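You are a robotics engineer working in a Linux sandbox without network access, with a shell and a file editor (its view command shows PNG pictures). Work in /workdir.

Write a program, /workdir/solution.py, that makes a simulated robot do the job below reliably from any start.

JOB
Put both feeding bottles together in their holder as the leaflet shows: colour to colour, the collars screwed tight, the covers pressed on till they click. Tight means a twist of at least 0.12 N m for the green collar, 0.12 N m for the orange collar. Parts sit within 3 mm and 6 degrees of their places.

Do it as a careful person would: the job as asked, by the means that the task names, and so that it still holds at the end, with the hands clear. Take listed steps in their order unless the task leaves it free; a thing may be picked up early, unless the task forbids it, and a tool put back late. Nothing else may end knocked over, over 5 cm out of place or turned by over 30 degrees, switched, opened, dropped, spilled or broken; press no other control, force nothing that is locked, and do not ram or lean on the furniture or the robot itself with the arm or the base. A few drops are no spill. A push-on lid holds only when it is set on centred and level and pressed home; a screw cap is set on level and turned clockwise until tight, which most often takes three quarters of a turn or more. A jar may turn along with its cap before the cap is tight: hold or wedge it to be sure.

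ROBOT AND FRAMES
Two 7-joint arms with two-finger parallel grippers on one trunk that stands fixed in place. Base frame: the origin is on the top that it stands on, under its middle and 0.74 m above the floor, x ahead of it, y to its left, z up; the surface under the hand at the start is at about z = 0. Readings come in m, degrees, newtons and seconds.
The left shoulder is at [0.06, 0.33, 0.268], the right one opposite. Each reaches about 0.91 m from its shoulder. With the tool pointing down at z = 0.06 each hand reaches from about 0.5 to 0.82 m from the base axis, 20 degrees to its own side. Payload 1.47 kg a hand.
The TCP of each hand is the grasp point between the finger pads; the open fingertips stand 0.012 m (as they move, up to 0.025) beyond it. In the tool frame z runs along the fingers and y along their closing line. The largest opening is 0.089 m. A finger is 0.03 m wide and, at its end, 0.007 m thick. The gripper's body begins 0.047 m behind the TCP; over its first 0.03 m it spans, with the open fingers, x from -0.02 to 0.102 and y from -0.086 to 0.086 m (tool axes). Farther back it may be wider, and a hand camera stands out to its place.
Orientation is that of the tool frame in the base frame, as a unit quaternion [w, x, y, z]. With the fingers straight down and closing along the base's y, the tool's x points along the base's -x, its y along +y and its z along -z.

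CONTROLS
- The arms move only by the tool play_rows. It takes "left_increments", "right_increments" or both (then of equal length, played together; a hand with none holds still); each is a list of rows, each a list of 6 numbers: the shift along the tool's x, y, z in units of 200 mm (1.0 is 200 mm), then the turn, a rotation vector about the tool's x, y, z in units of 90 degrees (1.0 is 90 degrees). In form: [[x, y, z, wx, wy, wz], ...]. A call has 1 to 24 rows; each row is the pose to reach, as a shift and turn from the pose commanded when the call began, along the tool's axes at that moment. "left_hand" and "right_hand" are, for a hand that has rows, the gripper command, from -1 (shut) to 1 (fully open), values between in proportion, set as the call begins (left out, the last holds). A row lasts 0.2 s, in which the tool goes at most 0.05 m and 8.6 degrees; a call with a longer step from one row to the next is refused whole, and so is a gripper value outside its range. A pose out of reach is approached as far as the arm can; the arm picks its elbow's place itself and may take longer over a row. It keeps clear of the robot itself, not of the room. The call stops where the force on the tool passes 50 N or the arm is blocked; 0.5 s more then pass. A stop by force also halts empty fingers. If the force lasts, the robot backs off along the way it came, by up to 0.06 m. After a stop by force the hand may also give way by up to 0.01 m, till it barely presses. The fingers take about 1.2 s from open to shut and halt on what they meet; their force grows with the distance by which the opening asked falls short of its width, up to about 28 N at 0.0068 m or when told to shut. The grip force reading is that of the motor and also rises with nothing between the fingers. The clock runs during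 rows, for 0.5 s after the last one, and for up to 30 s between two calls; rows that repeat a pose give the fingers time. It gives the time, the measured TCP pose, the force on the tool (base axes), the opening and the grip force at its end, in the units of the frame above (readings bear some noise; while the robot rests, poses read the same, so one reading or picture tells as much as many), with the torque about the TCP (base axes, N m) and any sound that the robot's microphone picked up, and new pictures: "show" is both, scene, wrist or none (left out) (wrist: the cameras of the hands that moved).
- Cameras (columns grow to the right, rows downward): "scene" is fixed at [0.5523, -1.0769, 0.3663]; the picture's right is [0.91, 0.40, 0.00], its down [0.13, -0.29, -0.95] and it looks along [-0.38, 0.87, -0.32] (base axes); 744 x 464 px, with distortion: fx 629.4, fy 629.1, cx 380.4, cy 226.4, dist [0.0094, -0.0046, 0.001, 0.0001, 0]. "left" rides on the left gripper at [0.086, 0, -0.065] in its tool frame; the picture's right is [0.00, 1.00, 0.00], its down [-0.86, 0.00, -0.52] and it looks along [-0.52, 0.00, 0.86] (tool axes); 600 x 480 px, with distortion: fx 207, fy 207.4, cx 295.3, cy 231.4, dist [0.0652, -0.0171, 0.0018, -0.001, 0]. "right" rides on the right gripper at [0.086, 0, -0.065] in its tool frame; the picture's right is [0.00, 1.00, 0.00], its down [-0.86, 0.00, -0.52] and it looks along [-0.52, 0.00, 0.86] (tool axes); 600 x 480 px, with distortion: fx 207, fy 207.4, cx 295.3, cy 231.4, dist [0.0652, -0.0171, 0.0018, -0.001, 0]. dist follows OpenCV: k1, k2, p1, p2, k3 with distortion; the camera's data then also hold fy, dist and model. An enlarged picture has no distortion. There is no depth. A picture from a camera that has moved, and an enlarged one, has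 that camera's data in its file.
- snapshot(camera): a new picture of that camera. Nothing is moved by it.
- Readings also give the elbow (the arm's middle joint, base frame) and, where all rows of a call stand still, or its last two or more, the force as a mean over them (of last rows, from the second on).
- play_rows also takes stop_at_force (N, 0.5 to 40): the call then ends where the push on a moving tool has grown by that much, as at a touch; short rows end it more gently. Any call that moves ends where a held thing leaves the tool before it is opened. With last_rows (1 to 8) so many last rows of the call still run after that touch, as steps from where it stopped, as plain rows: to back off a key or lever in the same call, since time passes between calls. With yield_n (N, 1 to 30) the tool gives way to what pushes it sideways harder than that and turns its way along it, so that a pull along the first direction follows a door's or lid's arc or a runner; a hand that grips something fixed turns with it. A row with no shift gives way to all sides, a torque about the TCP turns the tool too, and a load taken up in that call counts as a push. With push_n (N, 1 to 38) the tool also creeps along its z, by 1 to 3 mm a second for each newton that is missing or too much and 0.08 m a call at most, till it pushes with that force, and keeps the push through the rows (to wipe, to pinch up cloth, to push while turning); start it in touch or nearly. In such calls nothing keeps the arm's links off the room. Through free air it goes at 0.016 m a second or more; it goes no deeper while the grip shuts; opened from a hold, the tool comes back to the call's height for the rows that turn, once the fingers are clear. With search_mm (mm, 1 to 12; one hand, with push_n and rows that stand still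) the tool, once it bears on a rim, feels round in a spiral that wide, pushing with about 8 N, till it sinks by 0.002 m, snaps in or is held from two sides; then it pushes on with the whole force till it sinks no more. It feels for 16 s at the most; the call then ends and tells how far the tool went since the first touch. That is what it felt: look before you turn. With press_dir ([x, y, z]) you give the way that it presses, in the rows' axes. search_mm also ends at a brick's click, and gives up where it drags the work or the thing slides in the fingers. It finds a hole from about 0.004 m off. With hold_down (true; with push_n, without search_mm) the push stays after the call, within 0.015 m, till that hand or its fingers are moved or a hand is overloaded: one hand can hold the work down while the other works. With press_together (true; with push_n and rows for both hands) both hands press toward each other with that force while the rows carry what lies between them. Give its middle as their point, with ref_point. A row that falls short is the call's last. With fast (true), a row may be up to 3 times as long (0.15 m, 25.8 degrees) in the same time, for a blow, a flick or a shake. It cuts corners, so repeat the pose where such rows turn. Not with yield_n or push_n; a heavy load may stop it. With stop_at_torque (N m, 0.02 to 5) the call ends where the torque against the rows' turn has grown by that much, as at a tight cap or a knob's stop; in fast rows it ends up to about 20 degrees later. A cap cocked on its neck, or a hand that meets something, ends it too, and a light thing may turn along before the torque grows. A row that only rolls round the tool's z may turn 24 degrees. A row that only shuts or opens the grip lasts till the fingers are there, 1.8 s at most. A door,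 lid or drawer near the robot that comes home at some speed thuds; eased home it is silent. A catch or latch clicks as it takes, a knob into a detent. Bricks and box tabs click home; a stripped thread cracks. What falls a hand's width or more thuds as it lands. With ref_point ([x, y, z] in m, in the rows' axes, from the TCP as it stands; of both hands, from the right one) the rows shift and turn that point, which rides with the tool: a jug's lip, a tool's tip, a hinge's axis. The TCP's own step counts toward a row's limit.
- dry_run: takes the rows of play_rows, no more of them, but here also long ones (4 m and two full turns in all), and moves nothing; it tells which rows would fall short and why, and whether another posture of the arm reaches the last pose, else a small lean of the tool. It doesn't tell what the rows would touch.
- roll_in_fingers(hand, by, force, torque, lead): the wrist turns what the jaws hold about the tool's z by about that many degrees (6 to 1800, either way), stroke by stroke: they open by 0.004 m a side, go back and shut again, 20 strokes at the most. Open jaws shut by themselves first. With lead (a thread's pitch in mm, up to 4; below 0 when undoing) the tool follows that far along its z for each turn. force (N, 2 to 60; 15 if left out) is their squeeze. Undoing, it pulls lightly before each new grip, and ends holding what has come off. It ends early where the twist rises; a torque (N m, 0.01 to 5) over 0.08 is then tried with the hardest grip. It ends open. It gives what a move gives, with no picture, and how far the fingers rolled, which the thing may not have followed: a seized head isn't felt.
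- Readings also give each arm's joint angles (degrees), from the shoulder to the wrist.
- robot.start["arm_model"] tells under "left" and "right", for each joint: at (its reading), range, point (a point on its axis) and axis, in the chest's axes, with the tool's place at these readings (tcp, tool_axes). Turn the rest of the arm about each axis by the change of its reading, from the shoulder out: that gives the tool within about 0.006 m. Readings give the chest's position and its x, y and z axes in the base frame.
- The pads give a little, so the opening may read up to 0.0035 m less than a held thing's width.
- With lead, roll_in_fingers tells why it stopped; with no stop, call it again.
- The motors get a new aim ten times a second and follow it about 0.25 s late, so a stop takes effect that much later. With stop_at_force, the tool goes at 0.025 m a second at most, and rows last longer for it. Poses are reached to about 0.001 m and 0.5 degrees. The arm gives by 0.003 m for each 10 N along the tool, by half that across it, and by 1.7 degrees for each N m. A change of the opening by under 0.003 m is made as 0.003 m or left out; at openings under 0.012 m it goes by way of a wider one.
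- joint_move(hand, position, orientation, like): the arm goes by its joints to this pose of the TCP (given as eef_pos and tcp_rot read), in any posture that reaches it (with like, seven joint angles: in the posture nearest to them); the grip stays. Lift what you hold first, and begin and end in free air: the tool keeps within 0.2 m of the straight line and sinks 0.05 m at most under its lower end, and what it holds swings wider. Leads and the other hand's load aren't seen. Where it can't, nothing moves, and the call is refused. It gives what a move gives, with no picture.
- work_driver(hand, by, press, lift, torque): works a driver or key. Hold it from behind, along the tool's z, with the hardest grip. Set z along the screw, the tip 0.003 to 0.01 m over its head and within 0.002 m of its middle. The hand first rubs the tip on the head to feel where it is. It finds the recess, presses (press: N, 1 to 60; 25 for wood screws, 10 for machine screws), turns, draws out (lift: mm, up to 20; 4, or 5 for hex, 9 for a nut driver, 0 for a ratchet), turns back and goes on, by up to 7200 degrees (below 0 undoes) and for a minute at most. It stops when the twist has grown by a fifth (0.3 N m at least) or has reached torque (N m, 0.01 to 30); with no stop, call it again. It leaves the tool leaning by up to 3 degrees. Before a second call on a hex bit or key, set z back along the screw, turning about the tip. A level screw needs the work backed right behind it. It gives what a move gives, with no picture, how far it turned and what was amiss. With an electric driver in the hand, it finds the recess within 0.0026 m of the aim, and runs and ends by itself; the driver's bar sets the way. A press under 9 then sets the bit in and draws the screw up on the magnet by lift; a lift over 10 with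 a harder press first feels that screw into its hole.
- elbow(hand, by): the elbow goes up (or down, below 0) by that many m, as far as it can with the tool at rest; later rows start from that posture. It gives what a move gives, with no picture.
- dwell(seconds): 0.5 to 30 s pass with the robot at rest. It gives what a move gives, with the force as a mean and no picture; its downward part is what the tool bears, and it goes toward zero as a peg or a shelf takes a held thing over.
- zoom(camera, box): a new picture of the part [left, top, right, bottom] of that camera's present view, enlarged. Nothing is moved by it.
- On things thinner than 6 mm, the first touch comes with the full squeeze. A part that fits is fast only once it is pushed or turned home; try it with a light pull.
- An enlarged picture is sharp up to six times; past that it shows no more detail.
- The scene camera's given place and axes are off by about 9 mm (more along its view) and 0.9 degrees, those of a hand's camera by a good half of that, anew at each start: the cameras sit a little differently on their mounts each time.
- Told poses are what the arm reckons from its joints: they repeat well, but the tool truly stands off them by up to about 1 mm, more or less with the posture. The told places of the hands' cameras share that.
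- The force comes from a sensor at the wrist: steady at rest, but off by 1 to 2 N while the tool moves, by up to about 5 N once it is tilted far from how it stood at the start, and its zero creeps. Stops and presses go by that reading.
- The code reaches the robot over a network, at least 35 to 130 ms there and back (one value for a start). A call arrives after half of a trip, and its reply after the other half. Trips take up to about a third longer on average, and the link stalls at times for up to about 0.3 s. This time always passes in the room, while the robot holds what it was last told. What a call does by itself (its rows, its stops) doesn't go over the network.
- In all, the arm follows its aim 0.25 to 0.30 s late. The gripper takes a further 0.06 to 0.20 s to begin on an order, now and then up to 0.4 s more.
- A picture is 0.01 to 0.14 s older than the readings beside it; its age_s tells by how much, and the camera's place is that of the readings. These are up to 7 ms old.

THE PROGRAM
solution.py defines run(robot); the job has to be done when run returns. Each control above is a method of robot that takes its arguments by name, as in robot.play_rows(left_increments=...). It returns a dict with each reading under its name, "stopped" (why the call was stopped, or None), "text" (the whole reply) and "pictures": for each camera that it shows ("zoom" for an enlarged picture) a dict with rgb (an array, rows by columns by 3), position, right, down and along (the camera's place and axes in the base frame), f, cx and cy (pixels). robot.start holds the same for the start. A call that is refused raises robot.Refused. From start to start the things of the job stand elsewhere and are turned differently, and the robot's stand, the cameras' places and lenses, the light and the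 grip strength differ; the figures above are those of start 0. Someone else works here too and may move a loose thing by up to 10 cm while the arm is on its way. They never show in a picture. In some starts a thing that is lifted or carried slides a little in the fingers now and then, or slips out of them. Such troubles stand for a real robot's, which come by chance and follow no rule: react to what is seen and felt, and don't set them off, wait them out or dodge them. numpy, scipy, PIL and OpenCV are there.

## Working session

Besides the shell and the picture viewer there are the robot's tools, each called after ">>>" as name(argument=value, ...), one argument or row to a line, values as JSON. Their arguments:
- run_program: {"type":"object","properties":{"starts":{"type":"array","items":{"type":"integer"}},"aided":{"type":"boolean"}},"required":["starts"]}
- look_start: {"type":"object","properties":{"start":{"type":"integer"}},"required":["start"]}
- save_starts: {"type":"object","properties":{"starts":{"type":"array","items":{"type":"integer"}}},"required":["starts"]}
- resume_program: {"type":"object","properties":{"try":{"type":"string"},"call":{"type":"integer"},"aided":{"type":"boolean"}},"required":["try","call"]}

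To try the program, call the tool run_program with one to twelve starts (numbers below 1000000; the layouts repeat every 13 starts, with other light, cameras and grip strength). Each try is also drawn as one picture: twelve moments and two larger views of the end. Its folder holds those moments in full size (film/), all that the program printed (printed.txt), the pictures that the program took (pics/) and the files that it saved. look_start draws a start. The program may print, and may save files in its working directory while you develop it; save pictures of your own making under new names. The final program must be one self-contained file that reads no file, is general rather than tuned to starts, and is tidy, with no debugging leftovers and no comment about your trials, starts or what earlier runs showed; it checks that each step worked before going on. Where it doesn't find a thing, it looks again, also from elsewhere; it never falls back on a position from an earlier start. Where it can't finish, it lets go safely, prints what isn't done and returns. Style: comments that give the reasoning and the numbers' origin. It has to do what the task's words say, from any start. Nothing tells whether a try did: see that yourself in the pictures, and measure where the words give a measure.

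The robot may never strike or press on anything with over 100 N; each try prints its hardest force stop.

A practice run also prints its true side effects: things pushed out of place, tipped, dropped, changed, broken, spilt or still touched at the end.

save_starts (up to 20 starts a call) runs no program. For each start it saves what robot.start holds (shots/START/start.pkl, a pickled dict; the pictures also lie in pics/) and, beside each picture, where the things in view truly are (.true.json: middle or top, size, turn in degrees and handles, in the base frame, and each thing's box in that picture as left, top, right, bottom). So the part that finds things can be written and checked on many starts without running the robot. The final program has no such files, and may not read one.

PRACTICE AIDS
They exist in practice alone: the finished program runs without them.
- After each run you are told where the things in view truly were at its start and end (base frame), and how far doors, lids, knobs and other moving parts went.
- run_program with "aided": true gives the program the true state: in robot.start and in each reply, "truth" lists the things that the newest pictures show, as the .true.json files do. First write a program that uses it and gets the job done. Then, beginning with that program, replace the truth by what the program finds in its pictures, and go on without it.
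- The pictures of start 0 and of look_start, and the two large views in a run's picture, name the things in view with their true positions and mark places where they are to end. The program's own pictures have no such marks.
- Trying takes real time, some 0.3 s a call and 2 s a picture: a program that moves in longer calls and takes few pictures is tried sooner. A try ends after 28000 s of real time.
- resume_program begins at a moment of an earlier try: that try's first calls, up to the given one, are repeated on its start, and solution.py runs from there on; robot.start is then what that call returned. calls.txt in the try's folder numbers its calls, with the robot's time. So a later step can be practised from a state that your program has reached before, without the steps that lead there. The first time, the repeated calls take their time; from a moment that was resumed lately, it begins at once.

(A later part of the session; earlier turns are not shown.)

View /workdir/out/m1.png

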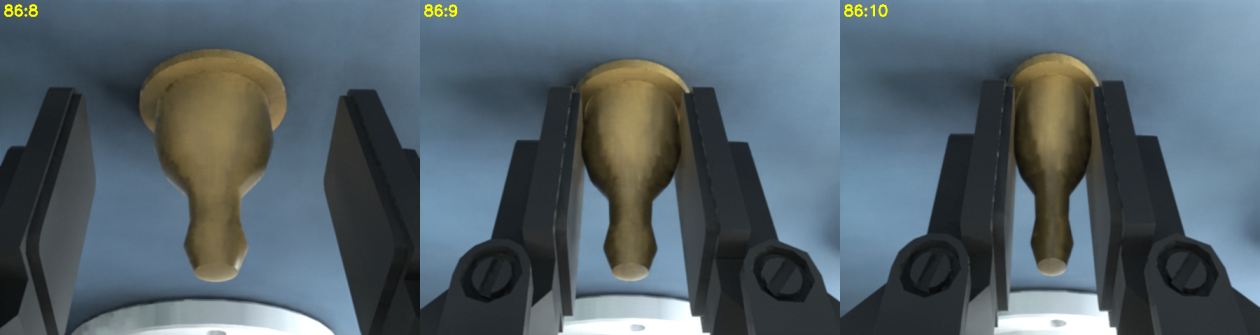

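```bash
cd /workdir; wc -l src/*.py; ls dev; ls runs | tail -20
```

```text
   163 src/a_geometry.py
   211 src/b_vision.py
   210 src/c_search.py
   210 src/d_arm.py
   165 src/e_room.py
   366 src/f_look.py
   395 src/g_handle.py
   106 src/h_fasten.py
   128 src/i_run.py
  1954 total
build.sh
cal1.py
col1.py
debug.py
draw.py
e1.py
e2.py
e3.py
e4.py
e5.py
e6.py
e7.py
e8.py
ed.py
hl.sh
lib0.py
mont.py
pics.py
pp.py
shape.py
show.py
side.py
t1.py
t10.py
t11.py
t12.py
t13.py
t14.py
t15.py
t16.py
t2.py
t3.py
t4.py
t6.py
t7.py
t8.py
t9.py
tr.sh
x1.py
x2.py
x3.py
x4.py
035_start80
035_start81
035_start82
035_start83
035_start84
035_start85
035_start86
036_start79
037_start86
038_start46
038_start68
038_start77
038_start79
038_start80
038_start86
039_start46
039_start68
039_start77
039_start79
039_start80
```

```bash
cd /workdir; cat src/a_geometry.py src/d_arm.py src/e_room.py
```

```text
"""Puts two feeding bottles together in their holder, in the leaflet's order.

The right arm does the work and the left one keeps out of its way. Wide pictures from the hand camera
show where things stand. All parts are round, so each is then measured by fitting its outline to an
enlarged picture; the same fit calibrates the camera, tells whether a part has slid in the fingers and
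checks that it sits right once it is let go. Bottles, vent tubes, teats, collars and covers are set on
in turn. A collar is screwed down until the wrist feels the twist, a cover is pressed until it clicks.
When a step fails, the table is looked over again; a part that has fallen is found and righted.
"""

from collections import Counter, namedtuple
from itertools import islice, product, takewhile

import cv2
import numpy as np
from scipy.optimize import least_squares
from scipy.spatial.transform import Rotation

MM = 1e-3
UP = np.array([0.0, 0.0, 1.0])


# ---------------------------------------------------------------- geometry
# A pose is a 4 x 4 matrix; lengths are in metres and angles in degrees.

def pose_of(position, rotation=np.eye(3)):
    pose = np.eye(4)
    pose[:3, :3], pose[:3, 3] = rotation, position
    return pose


def turn(axis_times_degrees):
    return Rotation.from_rotvec(axis_times_degrees, degrees=True).as_matrix()


def apply(pose, points):
    return points @ pose[:3, :3].T + pose[:3, 3]


def at_height(position, z):
    return np.array([position[0], position[1], z])


def heading(degrees):
    return np.array([np.cos(np.radians(degrees)), np.sin(np.radians(degrees)), 0.0])


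def bearing(vector):
    return np.degrees(np.arctan2(vector[1], vector[0]))


def apart(a, b):
    """Distance on the table's plane."""
    return float(np.hypot(a[0] - b[0], a[1] - b[1]))


def wrap(degrees):
    return (degrees + 180) % 360 - 180


def tilt_of(pose):
    return np.degrees(np.arccos(np.clip(pose[2, 2], -1, 1)))


def ramp(value, low, high):
    return np.clip((value - low) / (high - low), 0, 1)


def unit(vectors):
    return vectors / np.maximum(np.linalg.norm(vectors, axis=-1, keepdims=True), 1e-12)


def ray_hits_box(eye, points, low, high):
    """Whether the way from the eye to each point leads through an axis-aligned box."""
    way = points - eye
    way = np.where(np.abs(way) < 1e-9, 1e-9, way)
    a, b = (np.asarray(low) - eye) / way, (np.asarray(high) - eye) / way
    enter, leave = np.minimum(a, b).max(-1), np.maximum(a, b).min(-1)
    return (enter < leave) & (enter < 1) & (leave > 0)


def fingertip(opening):
    """How far the fingertips stand beyond the TCP: they swing on 55 mm links, hinged 9 mm off the pad."""
    def drop(w):
        return np.sqrt(0.055 ** 2 - (w / 2 - 0.009) ** 2)
    return 0.012 + drop(opening) - drop(0.089)


class Solid:
    """A round part. Profile and rings are (radius, height) in mm; rings are edges seen inside its outline."""

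    def __init__(self, profile, rings=(), above=-1.0):
        self.profile = np.array(profile, float) * MM
        self.rings = np.array(rings, float).reshape(-1, 2) * MM
        self.radius, self.height = self.profile.max(0)
        self.above = above * MM
        self.skin = np.array([r * heading(a) + z * UP for r, z in self.profile for a in range(0, 360, 30)])
        self.shell = np.r_[self.skin, self.surface(np.arange(0, self.height / MM, 4))]      # the same, closer set

    def radius_at(self, heights):
        return np.interp(heights, self.profile[:, 1], self.profile[:, 0], left=0, right=0)

    def surface(self, heights):
        """Points all round the wall at those heights (mm)."""
        return np.array([self.radius_at(z * MM) * heading(a) + z * MM * UP for z in heights for a in range(0, 360, 15)])

    def upper(self, above):
        """The same part where only what lies above that height (mm) is in sight."""
        return Solid(self.profile / MM, self.rings / MM, above)

    def edges(self, eye):
        """Points on the edges seen from the eye and each edge's direction, all in the part's frame."""
        reach, side = np.hypot(eye[0], eye[1]), np.arctan2(eye[1], eye[0])
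        points, directions, outline = [], [], []

        def add(r, z, angle, direction, on_outline):
            points.append(np.c_[r * np.cos(angle), r * np.sin(angle), z + 0 * angle])
            directions.append(direction)
            outline.append(np.full(len(angle), on_outline))

        for circles, on_outline in ((self.profile, True), (self.rings, False)):
            for r, z in circles:
                angle = side + np.linspace(0, 2 * np.pi, int(r / (0.3 * MM)) + 4, endpoint=False)
                add(r, z, angle, np.c_[-np.sin(angle), np.cos(angle), 0 * angle], on_outline)
        # Along a wall the outline runs where the line of sight grazes it.
        for (r0, z0), (r1, z1) in zip(self.profile, self.profile[1:]):
            count = int((z1 - z0) / (2 * MM))
            if count:
                slope = (r1 - r0) / (z1 - z0)
                cosine = (r0 + slope * (eye[2] - z0)) / max(reach, 1e-6)
                share = (np.arange(count) + 0.5) / count
                for sign in (-1, 1) if abs(cosine) < 1 else ():
                    angle = np.full(count, side + sign * np.arccos(cosine))
                    add(r0 + share * (r1 - r0), z0 + share * (z1 - z0), angle,
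                        np.c_[slope * np.cos(angle), slope * np.sin(angle), np.ones(count)], True)
        points, directions, outline = map(np.concatenate, (points, directions, outline))
        # A ring must have none of the part before it, an outline none before or behind it.
        steps = np.geomspace(0.7 * MM, 0.11, 36)
        steps = np.r_[steps, -steps]
        line = points[:, None] + steps[:, None] * unit(eye - points)[:, None]
        inside = np.hypot(line[..., 0], line[..., 1]) < self.radius_at(line[..., 2]) - 0.05 * MM
        keep = ~inside[:, steps > 0].any(1) & ~(outline & inside.any(1)) & (points[:, 2] > self.above)
        return points[keep], directions[keep]

    def hides(self, eye, points):
        """Whether the part stands between the eye and the points, all in the part's frame."""
        heights = np.linspace(0, self.height, int(self.height / (3 * MM)))
        way = points - eye
        share = (heights - eye[2]) / np.where(np.abs(way[:, 2:]) < 1e-9, 1e-9, way[:, 2:])
        off = np.hypot(eye[0] + share * way[:, :1], eye[1] + share * way[:, 1:2])
        return ((off < self.radius_at(heights) + 1.5 * MM) & (share > 0) & (share < 1)).any(1)


# The parts' sizes, measured in enlarged pictures.
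BOTTLE = Solid([(23, 0), (26.1, 3.8), (26.1, 82.2), (18, 96.2), (18, 112.2)],
               rings=[(18, 112.2), (15.3, 112.2), (26.2, 7.9), (26.2, 17.4), (26.2, 74.2), (26.2, 81.9)])
VENT = Solid([(4, 0), (4, 62), (13.7, 80), (13.7, 87.9), (17.5, 88), (17.5, 91.1), (9, 91.2), (9, 99.5), (7.5, 101.1)],
             rings=[(2.9, 101.1), (7.5, 101.1), (17.5, 91.1)])
TEAT = Solid([(17.5, 0), (17.5, 2.6), (13.3, 2.7), (13.3, 13.3), (10.9, 19.5), (5.4, 25.4), (5, 31), (6.2, 36.1),
              (3.7, 41.1)], rings=[(17.5, 2.6)])
COLLAR = Solid([(23.3, 0), (23.3, 15.5), (20.9, 16.1), (20.9, 21.7)], rings=[(14.1, 21.7), (19.5, 0)])
COVER = Solid([(24.7, 0), (24.6, 10.5), (21, 34.3), (14, 45.7)], rings=[(14, 45.7)])
SOCKET = Solid([(32.6, 0), (32.6, 34.2)], rings=[(32.6, 34.2), (28.8, 34.2)], above=30)


# ---------------------------------------------------------------- the arm

OPEN = 0.089
SHOULDER = BASE + 0.268 * UP
DOWN = np.diag([1.0, -1.0, -1.0])       # fingers down, the camera's side toward x


class Trouble(Exception):
    """A step did not work out; it may be tried again."""


class Dropped(Trouble):
    """The part is no longer in the hand."""


def hand_at(position, yaw, hold):
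    """The tool's pose when a frame in which it has the pose `hold` stands upright at that position."""
    return pose_of(position, turn(yaw * UP)) @ hold


def raised(pose, by):
    return pose_of(by * UP) @ pose


def at_least(pose, height):
    return raised(pose, max(height - pose[2, 3], 0))


def difference(a, b):
    """The shift and the rotation vector (degrees) from pose a to pose b, along a's axes."""
    step = np.linalg.inv(a) @ b
    return step[:3, 3], Rotation.from_matrix(step[:3, :3]).as_rotvec(degrees=True)


def in_steps(start, poses, length, swing):
    """The straight way through the poses, cut into steps of at most that length and swing."""
    steps = []
    for pose in poses:
        shift, rotation = difference(start, pose)
        count = int(max(np.linalg.norm(shift) / length, np.linalg.norm(rotation) / swing)) + 1
        steps += [start @ pose_of(shift * i / count, turn(rotation * i / count)) for i in range(1, count + 1)]
        start = pose
    return steps


def arc(start, goal):
    """Poses on a way round the arm's foot, the wrist turning the way that keeps its last joint in range."""
    def polar(pose):
        out, yaw = pose[:3, 3] - BASE, bearing(pose[:3, 0])
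        values = [np.hypot(out[0], out[1]), wrap(bearing(out) - 45) + 45, out[2], wrap(yaw - bearing(out))]
        return np.r_[values, Rotation.from_matrix(turn(-yaw * UP) @ pose[:3, :3] @ DOWN).as_rotvec(degrees=True)]

    a, b, mast = polar(start), polar(goal), bearing(MAST - BASE)
    swing = abs(b[1] - a[1]) + abs(b[3] - a[3])
    poses = []
    for share in np.linspace(0, 1, min(int(swing / 15) + 2, 14))[1:]:
        radius, side, z, twist, *lean = a + share * (b - a)
        # Nearer than 0.2 m to its foot the arm cannot turn the hand freely, so the way bulges outward.
        radius += max(0.2 - radius, 0) * min(3 * share, 3 - 3 * share, 1) * min(swing / 60, 1)
        # Farther out than that, the camera would not get past the mast.
        if share < 1 and min(a[1], b[1]) < mast < max(a[1], b[1]):
            radius = min(radius, 0.2 + 0.006 * max(abs(side - mast) - 15, 0))
        pose = pose_of(BASE + radius * heading(side) + z * UP, turn((side + twist) * UP) @ turn(lean) @ DOWN)
        while share < 1 and elbow_room(pose) < 0.025:
            pose = pose_of(0.005 * heading(side)) @ pose
        poses.append(pose)
    return poses


class Arm:
    """The right arm, which does all the work, and its camera."""

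    def __init__(self, robot):
        self.robot, self.state = robot, robot.start
        self.lens = robot.start["pictures"]["right"]
        self.camera_error = np.eye(4)
        self.clicks = 0         # how many the microphone has picked up

    def call(self, control, **arguments):
        try:
            reply = getattr(self.robot, control)(**arguments)
        except self.robot.Refused as refusal:
            raise Trouble(f"{control} was refused: {refusal}") from None
        if "right_eef_pos" in reply:
            self.state = reply
        self.clicks += any(word in str(reply.get("heard")) for word in ("snap", "click"))
        if "left the tool" in (reply.get("stopped") or ""):
            raise Dropped("the part slipped out of the fingers")
        return reply

    def pose(self, hand="right"):
        w, x, y, z = self.state[hand + "_tcp_rot"]
        return pose_of(self.state[hand + "_eef_pos"], Rotation.from_quat([x, y, z, w]).as_matrix())

    @property
    def opening(self):
        return self.state["right_width"]

    def rows(self, poses, hand="right"):
        steps = (difference(self.pose(hand), pose) for pose in poses)
        return [np.r_[shift / 0.2, rotation / 90].tolist() for shift, rotation in steps]

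    def reaches(self, poses):
        # A dry run takes 24 rows; the first ones, high up in the air, are thinned out if need be.
        while len(poses) > 24:
            poses = poses[1:8:2] + poses[8:]
        try:
            return "fall short" not in self.call("dry_run", right_increments=self.rows(poses))["text"]
        except Trouble:
            return False

    def play(self, poses, length=0.045, swing=8.0, **options):
        """Moves through the poses until something stops the arm; returns the last reply."""
        steps = in_steps(self.pose(), poses, length, swing)
        if options.get("fast"):
            steps.append(steps[-1])
        while True:
            reply = self.call("play_rows", right_increments=self.rows(steps[:22]), **options)
            steps = steps[22:]
            if reply["stopped"] or not steps:
                return reply
            steps = in_steps(self.pose(), steps[:1], length, swing) + steps[1:]

    def move(self, poses, opening=None, **options):
        """A move through free air, which has to arrive."""
        if opening is not None:
            options["right_hand"] = 2 * opening / OPEN - 1
        if options.get("fast"):
            options.update(length=0.07, swing=16.0)
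        reply = self.play(poses, **options)
        shift, rotation = difference(self.pose(), poses[-1])
        if reply["stopped"] or np.linalg.norm(shift) > 0.008 or np.linalg.norm(rotation) > 3:
            raise Trouble(f"the arm did not arrive ({reply['stopped'] or 'out of reach'})")

    def lift(self, by):
        self.play([raised(self.pose(), by)], length=0.025)

    def push_down(self, force, poses=None, **options):
        """Presses straight down with that force, standing still or moving through the poses."""
        rows = [[0] * 6] * 12 if poses is None else self.rows(poses)
        return self.call("play_rows", right_increments=rows, push_n=force, press_dir=(-self.pose()[2, :3]).tolist(),
                         **options)

    def grip(self, opening):
        """Gives the order until the fingers are there or have closed on something: now and then they begin late."""
        for _ in range(4):
            try:
                self.call("play_rows", right_increments=[[0] * 6], right_hand=2 * opening / OPEN - 1)
            except Dropped:
                continue    # a soft part that gives way under the pads stops the call just like one that slips out
            if abs(self.opening - opening) < 0.004 or self.holds() and self.opening > opening:
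                return

    def holds(self):
        """Whether something is between the pads. At rest the motor is idle, unless they are shut on each other."""
        return self.state["right_grip_force"] > 1 and self.opening > 0.003

    def look(self):
        return View(self.call("snapshot", camera="right")["pictures"]["right"], self.camera_error, self.opening)

    def look_closely(self, point, size):
        """An enlarged picture that shows a ball of that diameter round the point."""
        camera = self.pose() @ MOUNT
        wide = View(dict(self.lens, position=camera[:3, 3], right=camera[:3, 0], down=camera[:3, 1],
                         along=camera[:3, 2]), self.camera_error, self.opening)
        whole = np.array(wide.rgb.shape[1::-1])
        half = whole / 2 * np.clip(size * wide.pixels_per_metre(point) / whole[1], 1 / 6, 1)
        middle = np.clip(wide.project(point), half, whole - half)
        reply = self.call("zoom", camera="right", box=[int(v) for v in np.r_[middle - half, middle + half]])
        return View(reply["pictures"]["zoom"], self.camera_error, self.opening)


def hand_points(opening):
    """Points on the hand's skin in the tool frame, from the data sheet and from side views of it."""
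    pad, tip = opening / 2, fingertip(opening)
    finger = [(pad, tip), (pad + 0.007, tip), (pad + 0.011, tip - 0.015), (pad + 0.015, tip - 0.03),
              (pad + 0.024, tip - 0.045), (pad + 0.042, tip - 0.06), (pad + 0.042, tip - 0.085)]
    points = [(x, side * y, z) for y, z in finger for x in (-0.015, 0, 0.015) for side in (-1, 1)]
    slices = [(-0.022, 0.022, 0.05, -0.047), (-0.032, 0.032, 0.052, -0.08),         # body
              (-0.04, 0.04, 0.052, -0.12), (-0.045, 0.045, 0.045, -0.17), (-0.06, 0.06, 0.06, -0.23),
              (0.07, 0.09, 0.018, -0.047), (0.065, 0.102, 0.018, -0.058),           # camera and its stick
              (0.04, 0.102, 0.018, -0.082),
              (-0.065, -0.035, 0.02, -0.07), (-0.065, -0.035, 0.02, -0.12)]         # box at the back
    for back, front, half, z in slices:
        points += product(np.linspace(back, front, 4), np.linspace(-half, half, int(half / 0.008) + 1), [z])
    return np.array(points)


def wrist_centre(pose):
    """Where the fifth and sixth joints meet: 0.247 m behind the TCP and 76 mm off its axis, toward the arm's foot."""
    along, middle = pose[:3, 2], apply(pose, -0.247 * UP)
    inward = unit(at_height(BASE - middle, 0))
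    return middle + 0.076 * unit(inward - (inward @ along) * along)


def elbow_room(pose):
    """How far the wrist is from the 0.134 m off the shoulder at which the elbow is at its end."""
    return np.linalg.norm(wrist_centre(pose) - SHOULDER) - 0.134


def is_cramped(pose):
    """Nearer in than this, the arm swings its elbow aside and moves are apt to stick."""
    return elbow_room(pose) < 0.009


def is_stretched(pose):
    """Upper arm and forearm are 0.649 m long together."""
    return np.linalg.norm(wrist_centre(pose) - SHOULDER) > 0.64


# ---------------------------------------------------------------- the things and the room they take

class Kind:
    """What all parts of one kind share. Lengths are given in mm; heights on the part count from its foot."""

    def __init__(self, name, solid, marks, colour=None, paint=(), anchors=(), waists=(), lying=90, topples=0,
                 foot=0, seat=0, tips=0, width=0, gives=0):
        self.name, self.solid = name, solid
        self.marks = marks                          # for a bottle's colour, how it looks from above
        self.colour = colour                        # its own colour, where that is not the bottle's
        self.paint = solid.surface(paint)           # points that have that colour
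        self.anchors = np.array(anchors) * MM       # heights round which it gathers
        self.waists = np.array(waists) * MM         # (height, radius) where it is taken if it has fallen, best first
        self.lying = lying                          # its tilt when it lies on its side
        self.topples = topples                      # a tilt from which it surely falls back on its foot
        self.foot = foot * MM                       # height of its foot where it waits
        self.seat = seat * MM                       # height of its foot once it is set on
        self.tips = tips * MM                       # how far down the fingertips go on it
        self.width = width * MM                     # how wide it is between the pads there
        self.gives = gives * MM                     # a soft part is squeezed by only so much

    def hold(self, lean):
        """The tool's pose in the part's frame. When it leans, the fingertips' low corner keeps their height."""
        sine = np.sin(np.radians(lean))
        tips = pose_of([-0.018 * sine, 0, self.tips + 0.015 * abs(sine)], turn([0, lean, 0]) @ DOWN)
        return tips @ pose_of([0, 0, -fingertip(self.width - self.gives)])


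def side_hold(height, radius, lean):
    """The tool's pose in the frame of a part that it takes across a waist, at any angle to its axis."""
    beyond = 0.012 if radius > 0.025 else 0.007
    return pose_of(height * UP, turn([0, lean, 0]) @ DOWN) @ pose_of((beyond - fingertip(2 * radius)) * UP)


# Seats add up from the socket's floor at 8 mm. `topples` is about half the angle at which a part balances.
SOCKETS = Kind("socket", SOCKET, lambda colour: SOCKET_MARKS)
BOTTLES = Kind("bottle", BOTTLE, lambda colour: BOTTLE_MARKS, paint=(11, 14, 77, 79), anchors=(12, 45, 78),
               waists=((60, 26.1), (30, 26.1), (105, 18)), topples=6, seat=8, tips=56, width=52.2)
VENTS = Kind("vent tube", VENT, lambda colour: VENT_MARKS, "blue", paint=(40, 70, 76, 84, 90, 96), anchors=(86,),
             waists=((89.5, 17.5), (42, 4), (20, 4)), lying=81, foot=8, seat=32, tips=78, width=35)
TEATS = Kind("teat", TEAT, lambda colour: TEAT_MARKS, "orange", paint=(2, 6, 12, 18, 24, 36), anchors=(12,),
             waists=((2, 17.5), (38, 6.2)), lying=109, topples=32, seat=123, tips=4.2, width=26.5, gives=3.5)
COLLARS = Kind("collar", COLLAR, collar_marks, paint=(4, 9, 14, 19), anchors=(11,),
               waists=((8, 23.3),), topples=36, seat=115, tips=3, width=46.6)
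COVERS = Kind("cover", COVER, cover_marks, paint=(6, 16, 26, 36, 43), anchors=(21,),
              waists=((7, 24.6),), lying=97, topples=26, seat=128, tips=3, width=49.4, gives=4)
STEPS = (BOTTLES, VENTS, TEATS, COLLARS, COVERS)
COLOURS = ("green", "orange")
RIM, COLLAR_TIGHT, COVER_HOME = 0.120, 0.110, 0.126
THREAD_PITCH, THREAD_TURNS = 0.003, 540


class Part:
    """What is known of one part, and how far the work on it has got."""

    def __init__(self, kind, colour):
        self.kind, self.colour, self.solid = kind, colour, kind.solid
        self.pose = None                # None while its place is unknown or it is in the hand
        self.placed = kind is SOCKETS
        self.astray = False             # it may have fallen, so it need not be standing
        self.left_at = None             # where the hand let go of it, until it has been seen there
        self.doubted = False            # it is set on, but has yet to be seen sitting right
        self.misses = 0                 # how often in a row the hand has failed to take it where it fell
        self.turned = 0                 # how far a collar has been screwed on
        self.clicked = False            # a cover has been heard to snap on
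        self.fastened = False

    def __str__(self):
        if self.kind in (SOCKETS, VENTS, TEATS):
            return f"{self.kind.name} of the {self.colour} bottle"
        return f"{self.colour} {self.kind.name}"

    @property
    def position(self):
        return self.pose[:3, 3]

    @property
    def done(self):
        return self.fastened if self.kind in (COLLARS, COVERS) else self.placed

    @property
    def hue(self):
        return self.kind.colour or self.colour

    @property
    def visible_solid(self):
        """Socket and bottle hide the lower end of what stands in them."""
        covered = {BOTTLES: 30, VENTS: 87}
        return self.solid.upper(covered[self.kind]) if self.placed and self.kind in covered else self.solid

    def posts(self):
        """Upright cylinders (x, y, radius, top) that together contain the part."""
        if tilt_of(self.pose) < 5:
            # None is so thin that it could slip between the points that stand for the hand.
            return [(*self.position[:2], max(r, 0.01), self.position[2] + z) for r, z in self.solid.profile[1:]]
        heights = np.linspace(0, self.solid.height, int(self.solid.height / 0.008))
        radii = self.solid.radius_at(heights) + 0.002
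        return [(x, y, r, z + r) for (x, y, z), r in zip(apply(self.pose, heights[:, None] * UP), radii)]


class Pile:
    """Parts one on another, in a frame on the table under them; stands in for a Solid."""

    def __init__(self, parts):
        self.layers = [(part.visible_solid, part.position[2] * UP) for part in parts]

    def edges(self, eye):
        found = []
        for index, (solid, foot) in enumerate(self.layers):
            points, directions = solid.edges(eye - foot)
            points, free = points + foot, np.ones(len(points), bool)
            for upper, its_foot in self.layers[index + 1:]:
                free &= ~upper.hides(eye - its_foot, points - its_foot)
            found.append((points[free], directions[free]))
        return tuple(map(np.concatenate, zip(*found)))


class Room:
    """Where everything stands, as far as it is known."""

    def __init__(self):
        self.parts = {(kind, colour): Part(kind, colour) for kind in (SOCKETS, *STEPS) for colour in COLOURS}
        self.leaflet = None
        self.pegs = []          # of the drying stand

    def standing(self, but=()):
        return [part for part in self.parts.values() if part.pose is not None and part not in but]

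    def stack(self, colour):
        """The socket of that colour's bottle and what is on it, from the bottom up."""
        return [part for part in self.parts.values() if part.colour == colour and part.placed]

    def move_stack(self, colour, position):
        for part in self.stack(colour):
            part.pose = pose_of(at_height(position, 0 if part.pose is None else part.position[2]))

    def clearance(self, points, but=()):
        """How near the points come to any thing (a lower bound)."""
        posts = [post for part in self.standing(but) for post in part.posts()] + [(*BASE[:2], 0.05, 0.2)]
        posts += [(*peg[:2], radius, top) for peg in self.pegs for radius, top in ((0.008, 0.044), (0.036, 0.008))]
        sockets = [part.position for part in self.standing(but) if part.kind is SOCKETS]
        if len(sockets) == 2:
            posts += [(*place[:2], 0.046, 0.008) for place in np.linspace(*sockets, 5)]
        posts, points = np.array(posts), points.reshape(-1, 3)
        off = np.hypot(points[:, :1] - posts[:, 0], points[:, 1:2] - posts[:, 1]) - posts[:, 2]
        nearest = np.maximum(off, points[:, 2:] - posts[:, 3]).min()
        if self.leaflet is not None:
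            # The leaflet's place is known to about 8 mm across its edge and 20 mm along it.
            x, y, z = apply(np.linalg.inv(self.leaflet), points).T
            before = (LEAFLET_DEPTH * z - LEAFLET_HEIGHT * y) / np.hypot(LEAFLET_DEPTH, LEAFLET_HEIGHT)
            sides = [np.abs(x) - LEAFLET_WIDTH / 2 - 0.02, before - 0.006, y - LEAFLET_DEPTH - 0.02, z - LEAFLET_HEIGHT]
            nearest = min(nearest, np.max(sides, axis=0).min())
        return nearest

    def hides(self, eye, points, but=()):
        hidden = leaflet_hides(self.leaflet, eye, points)
        middle = points.mean(0) if len(points) else eye
        for part in self.standing(but):
            # Only a part near the line of sight is worth the test.
            if np.linalg.norm(np.cross(part.position - eye, unit(middle - eye))) < 0.09 + part.solid.height:
                to_part = np.linalg.inv(part.pose)
                hidden |= part.solid.hides(apply(to_part, eye), apply(to_part, points))
        return hidden
```

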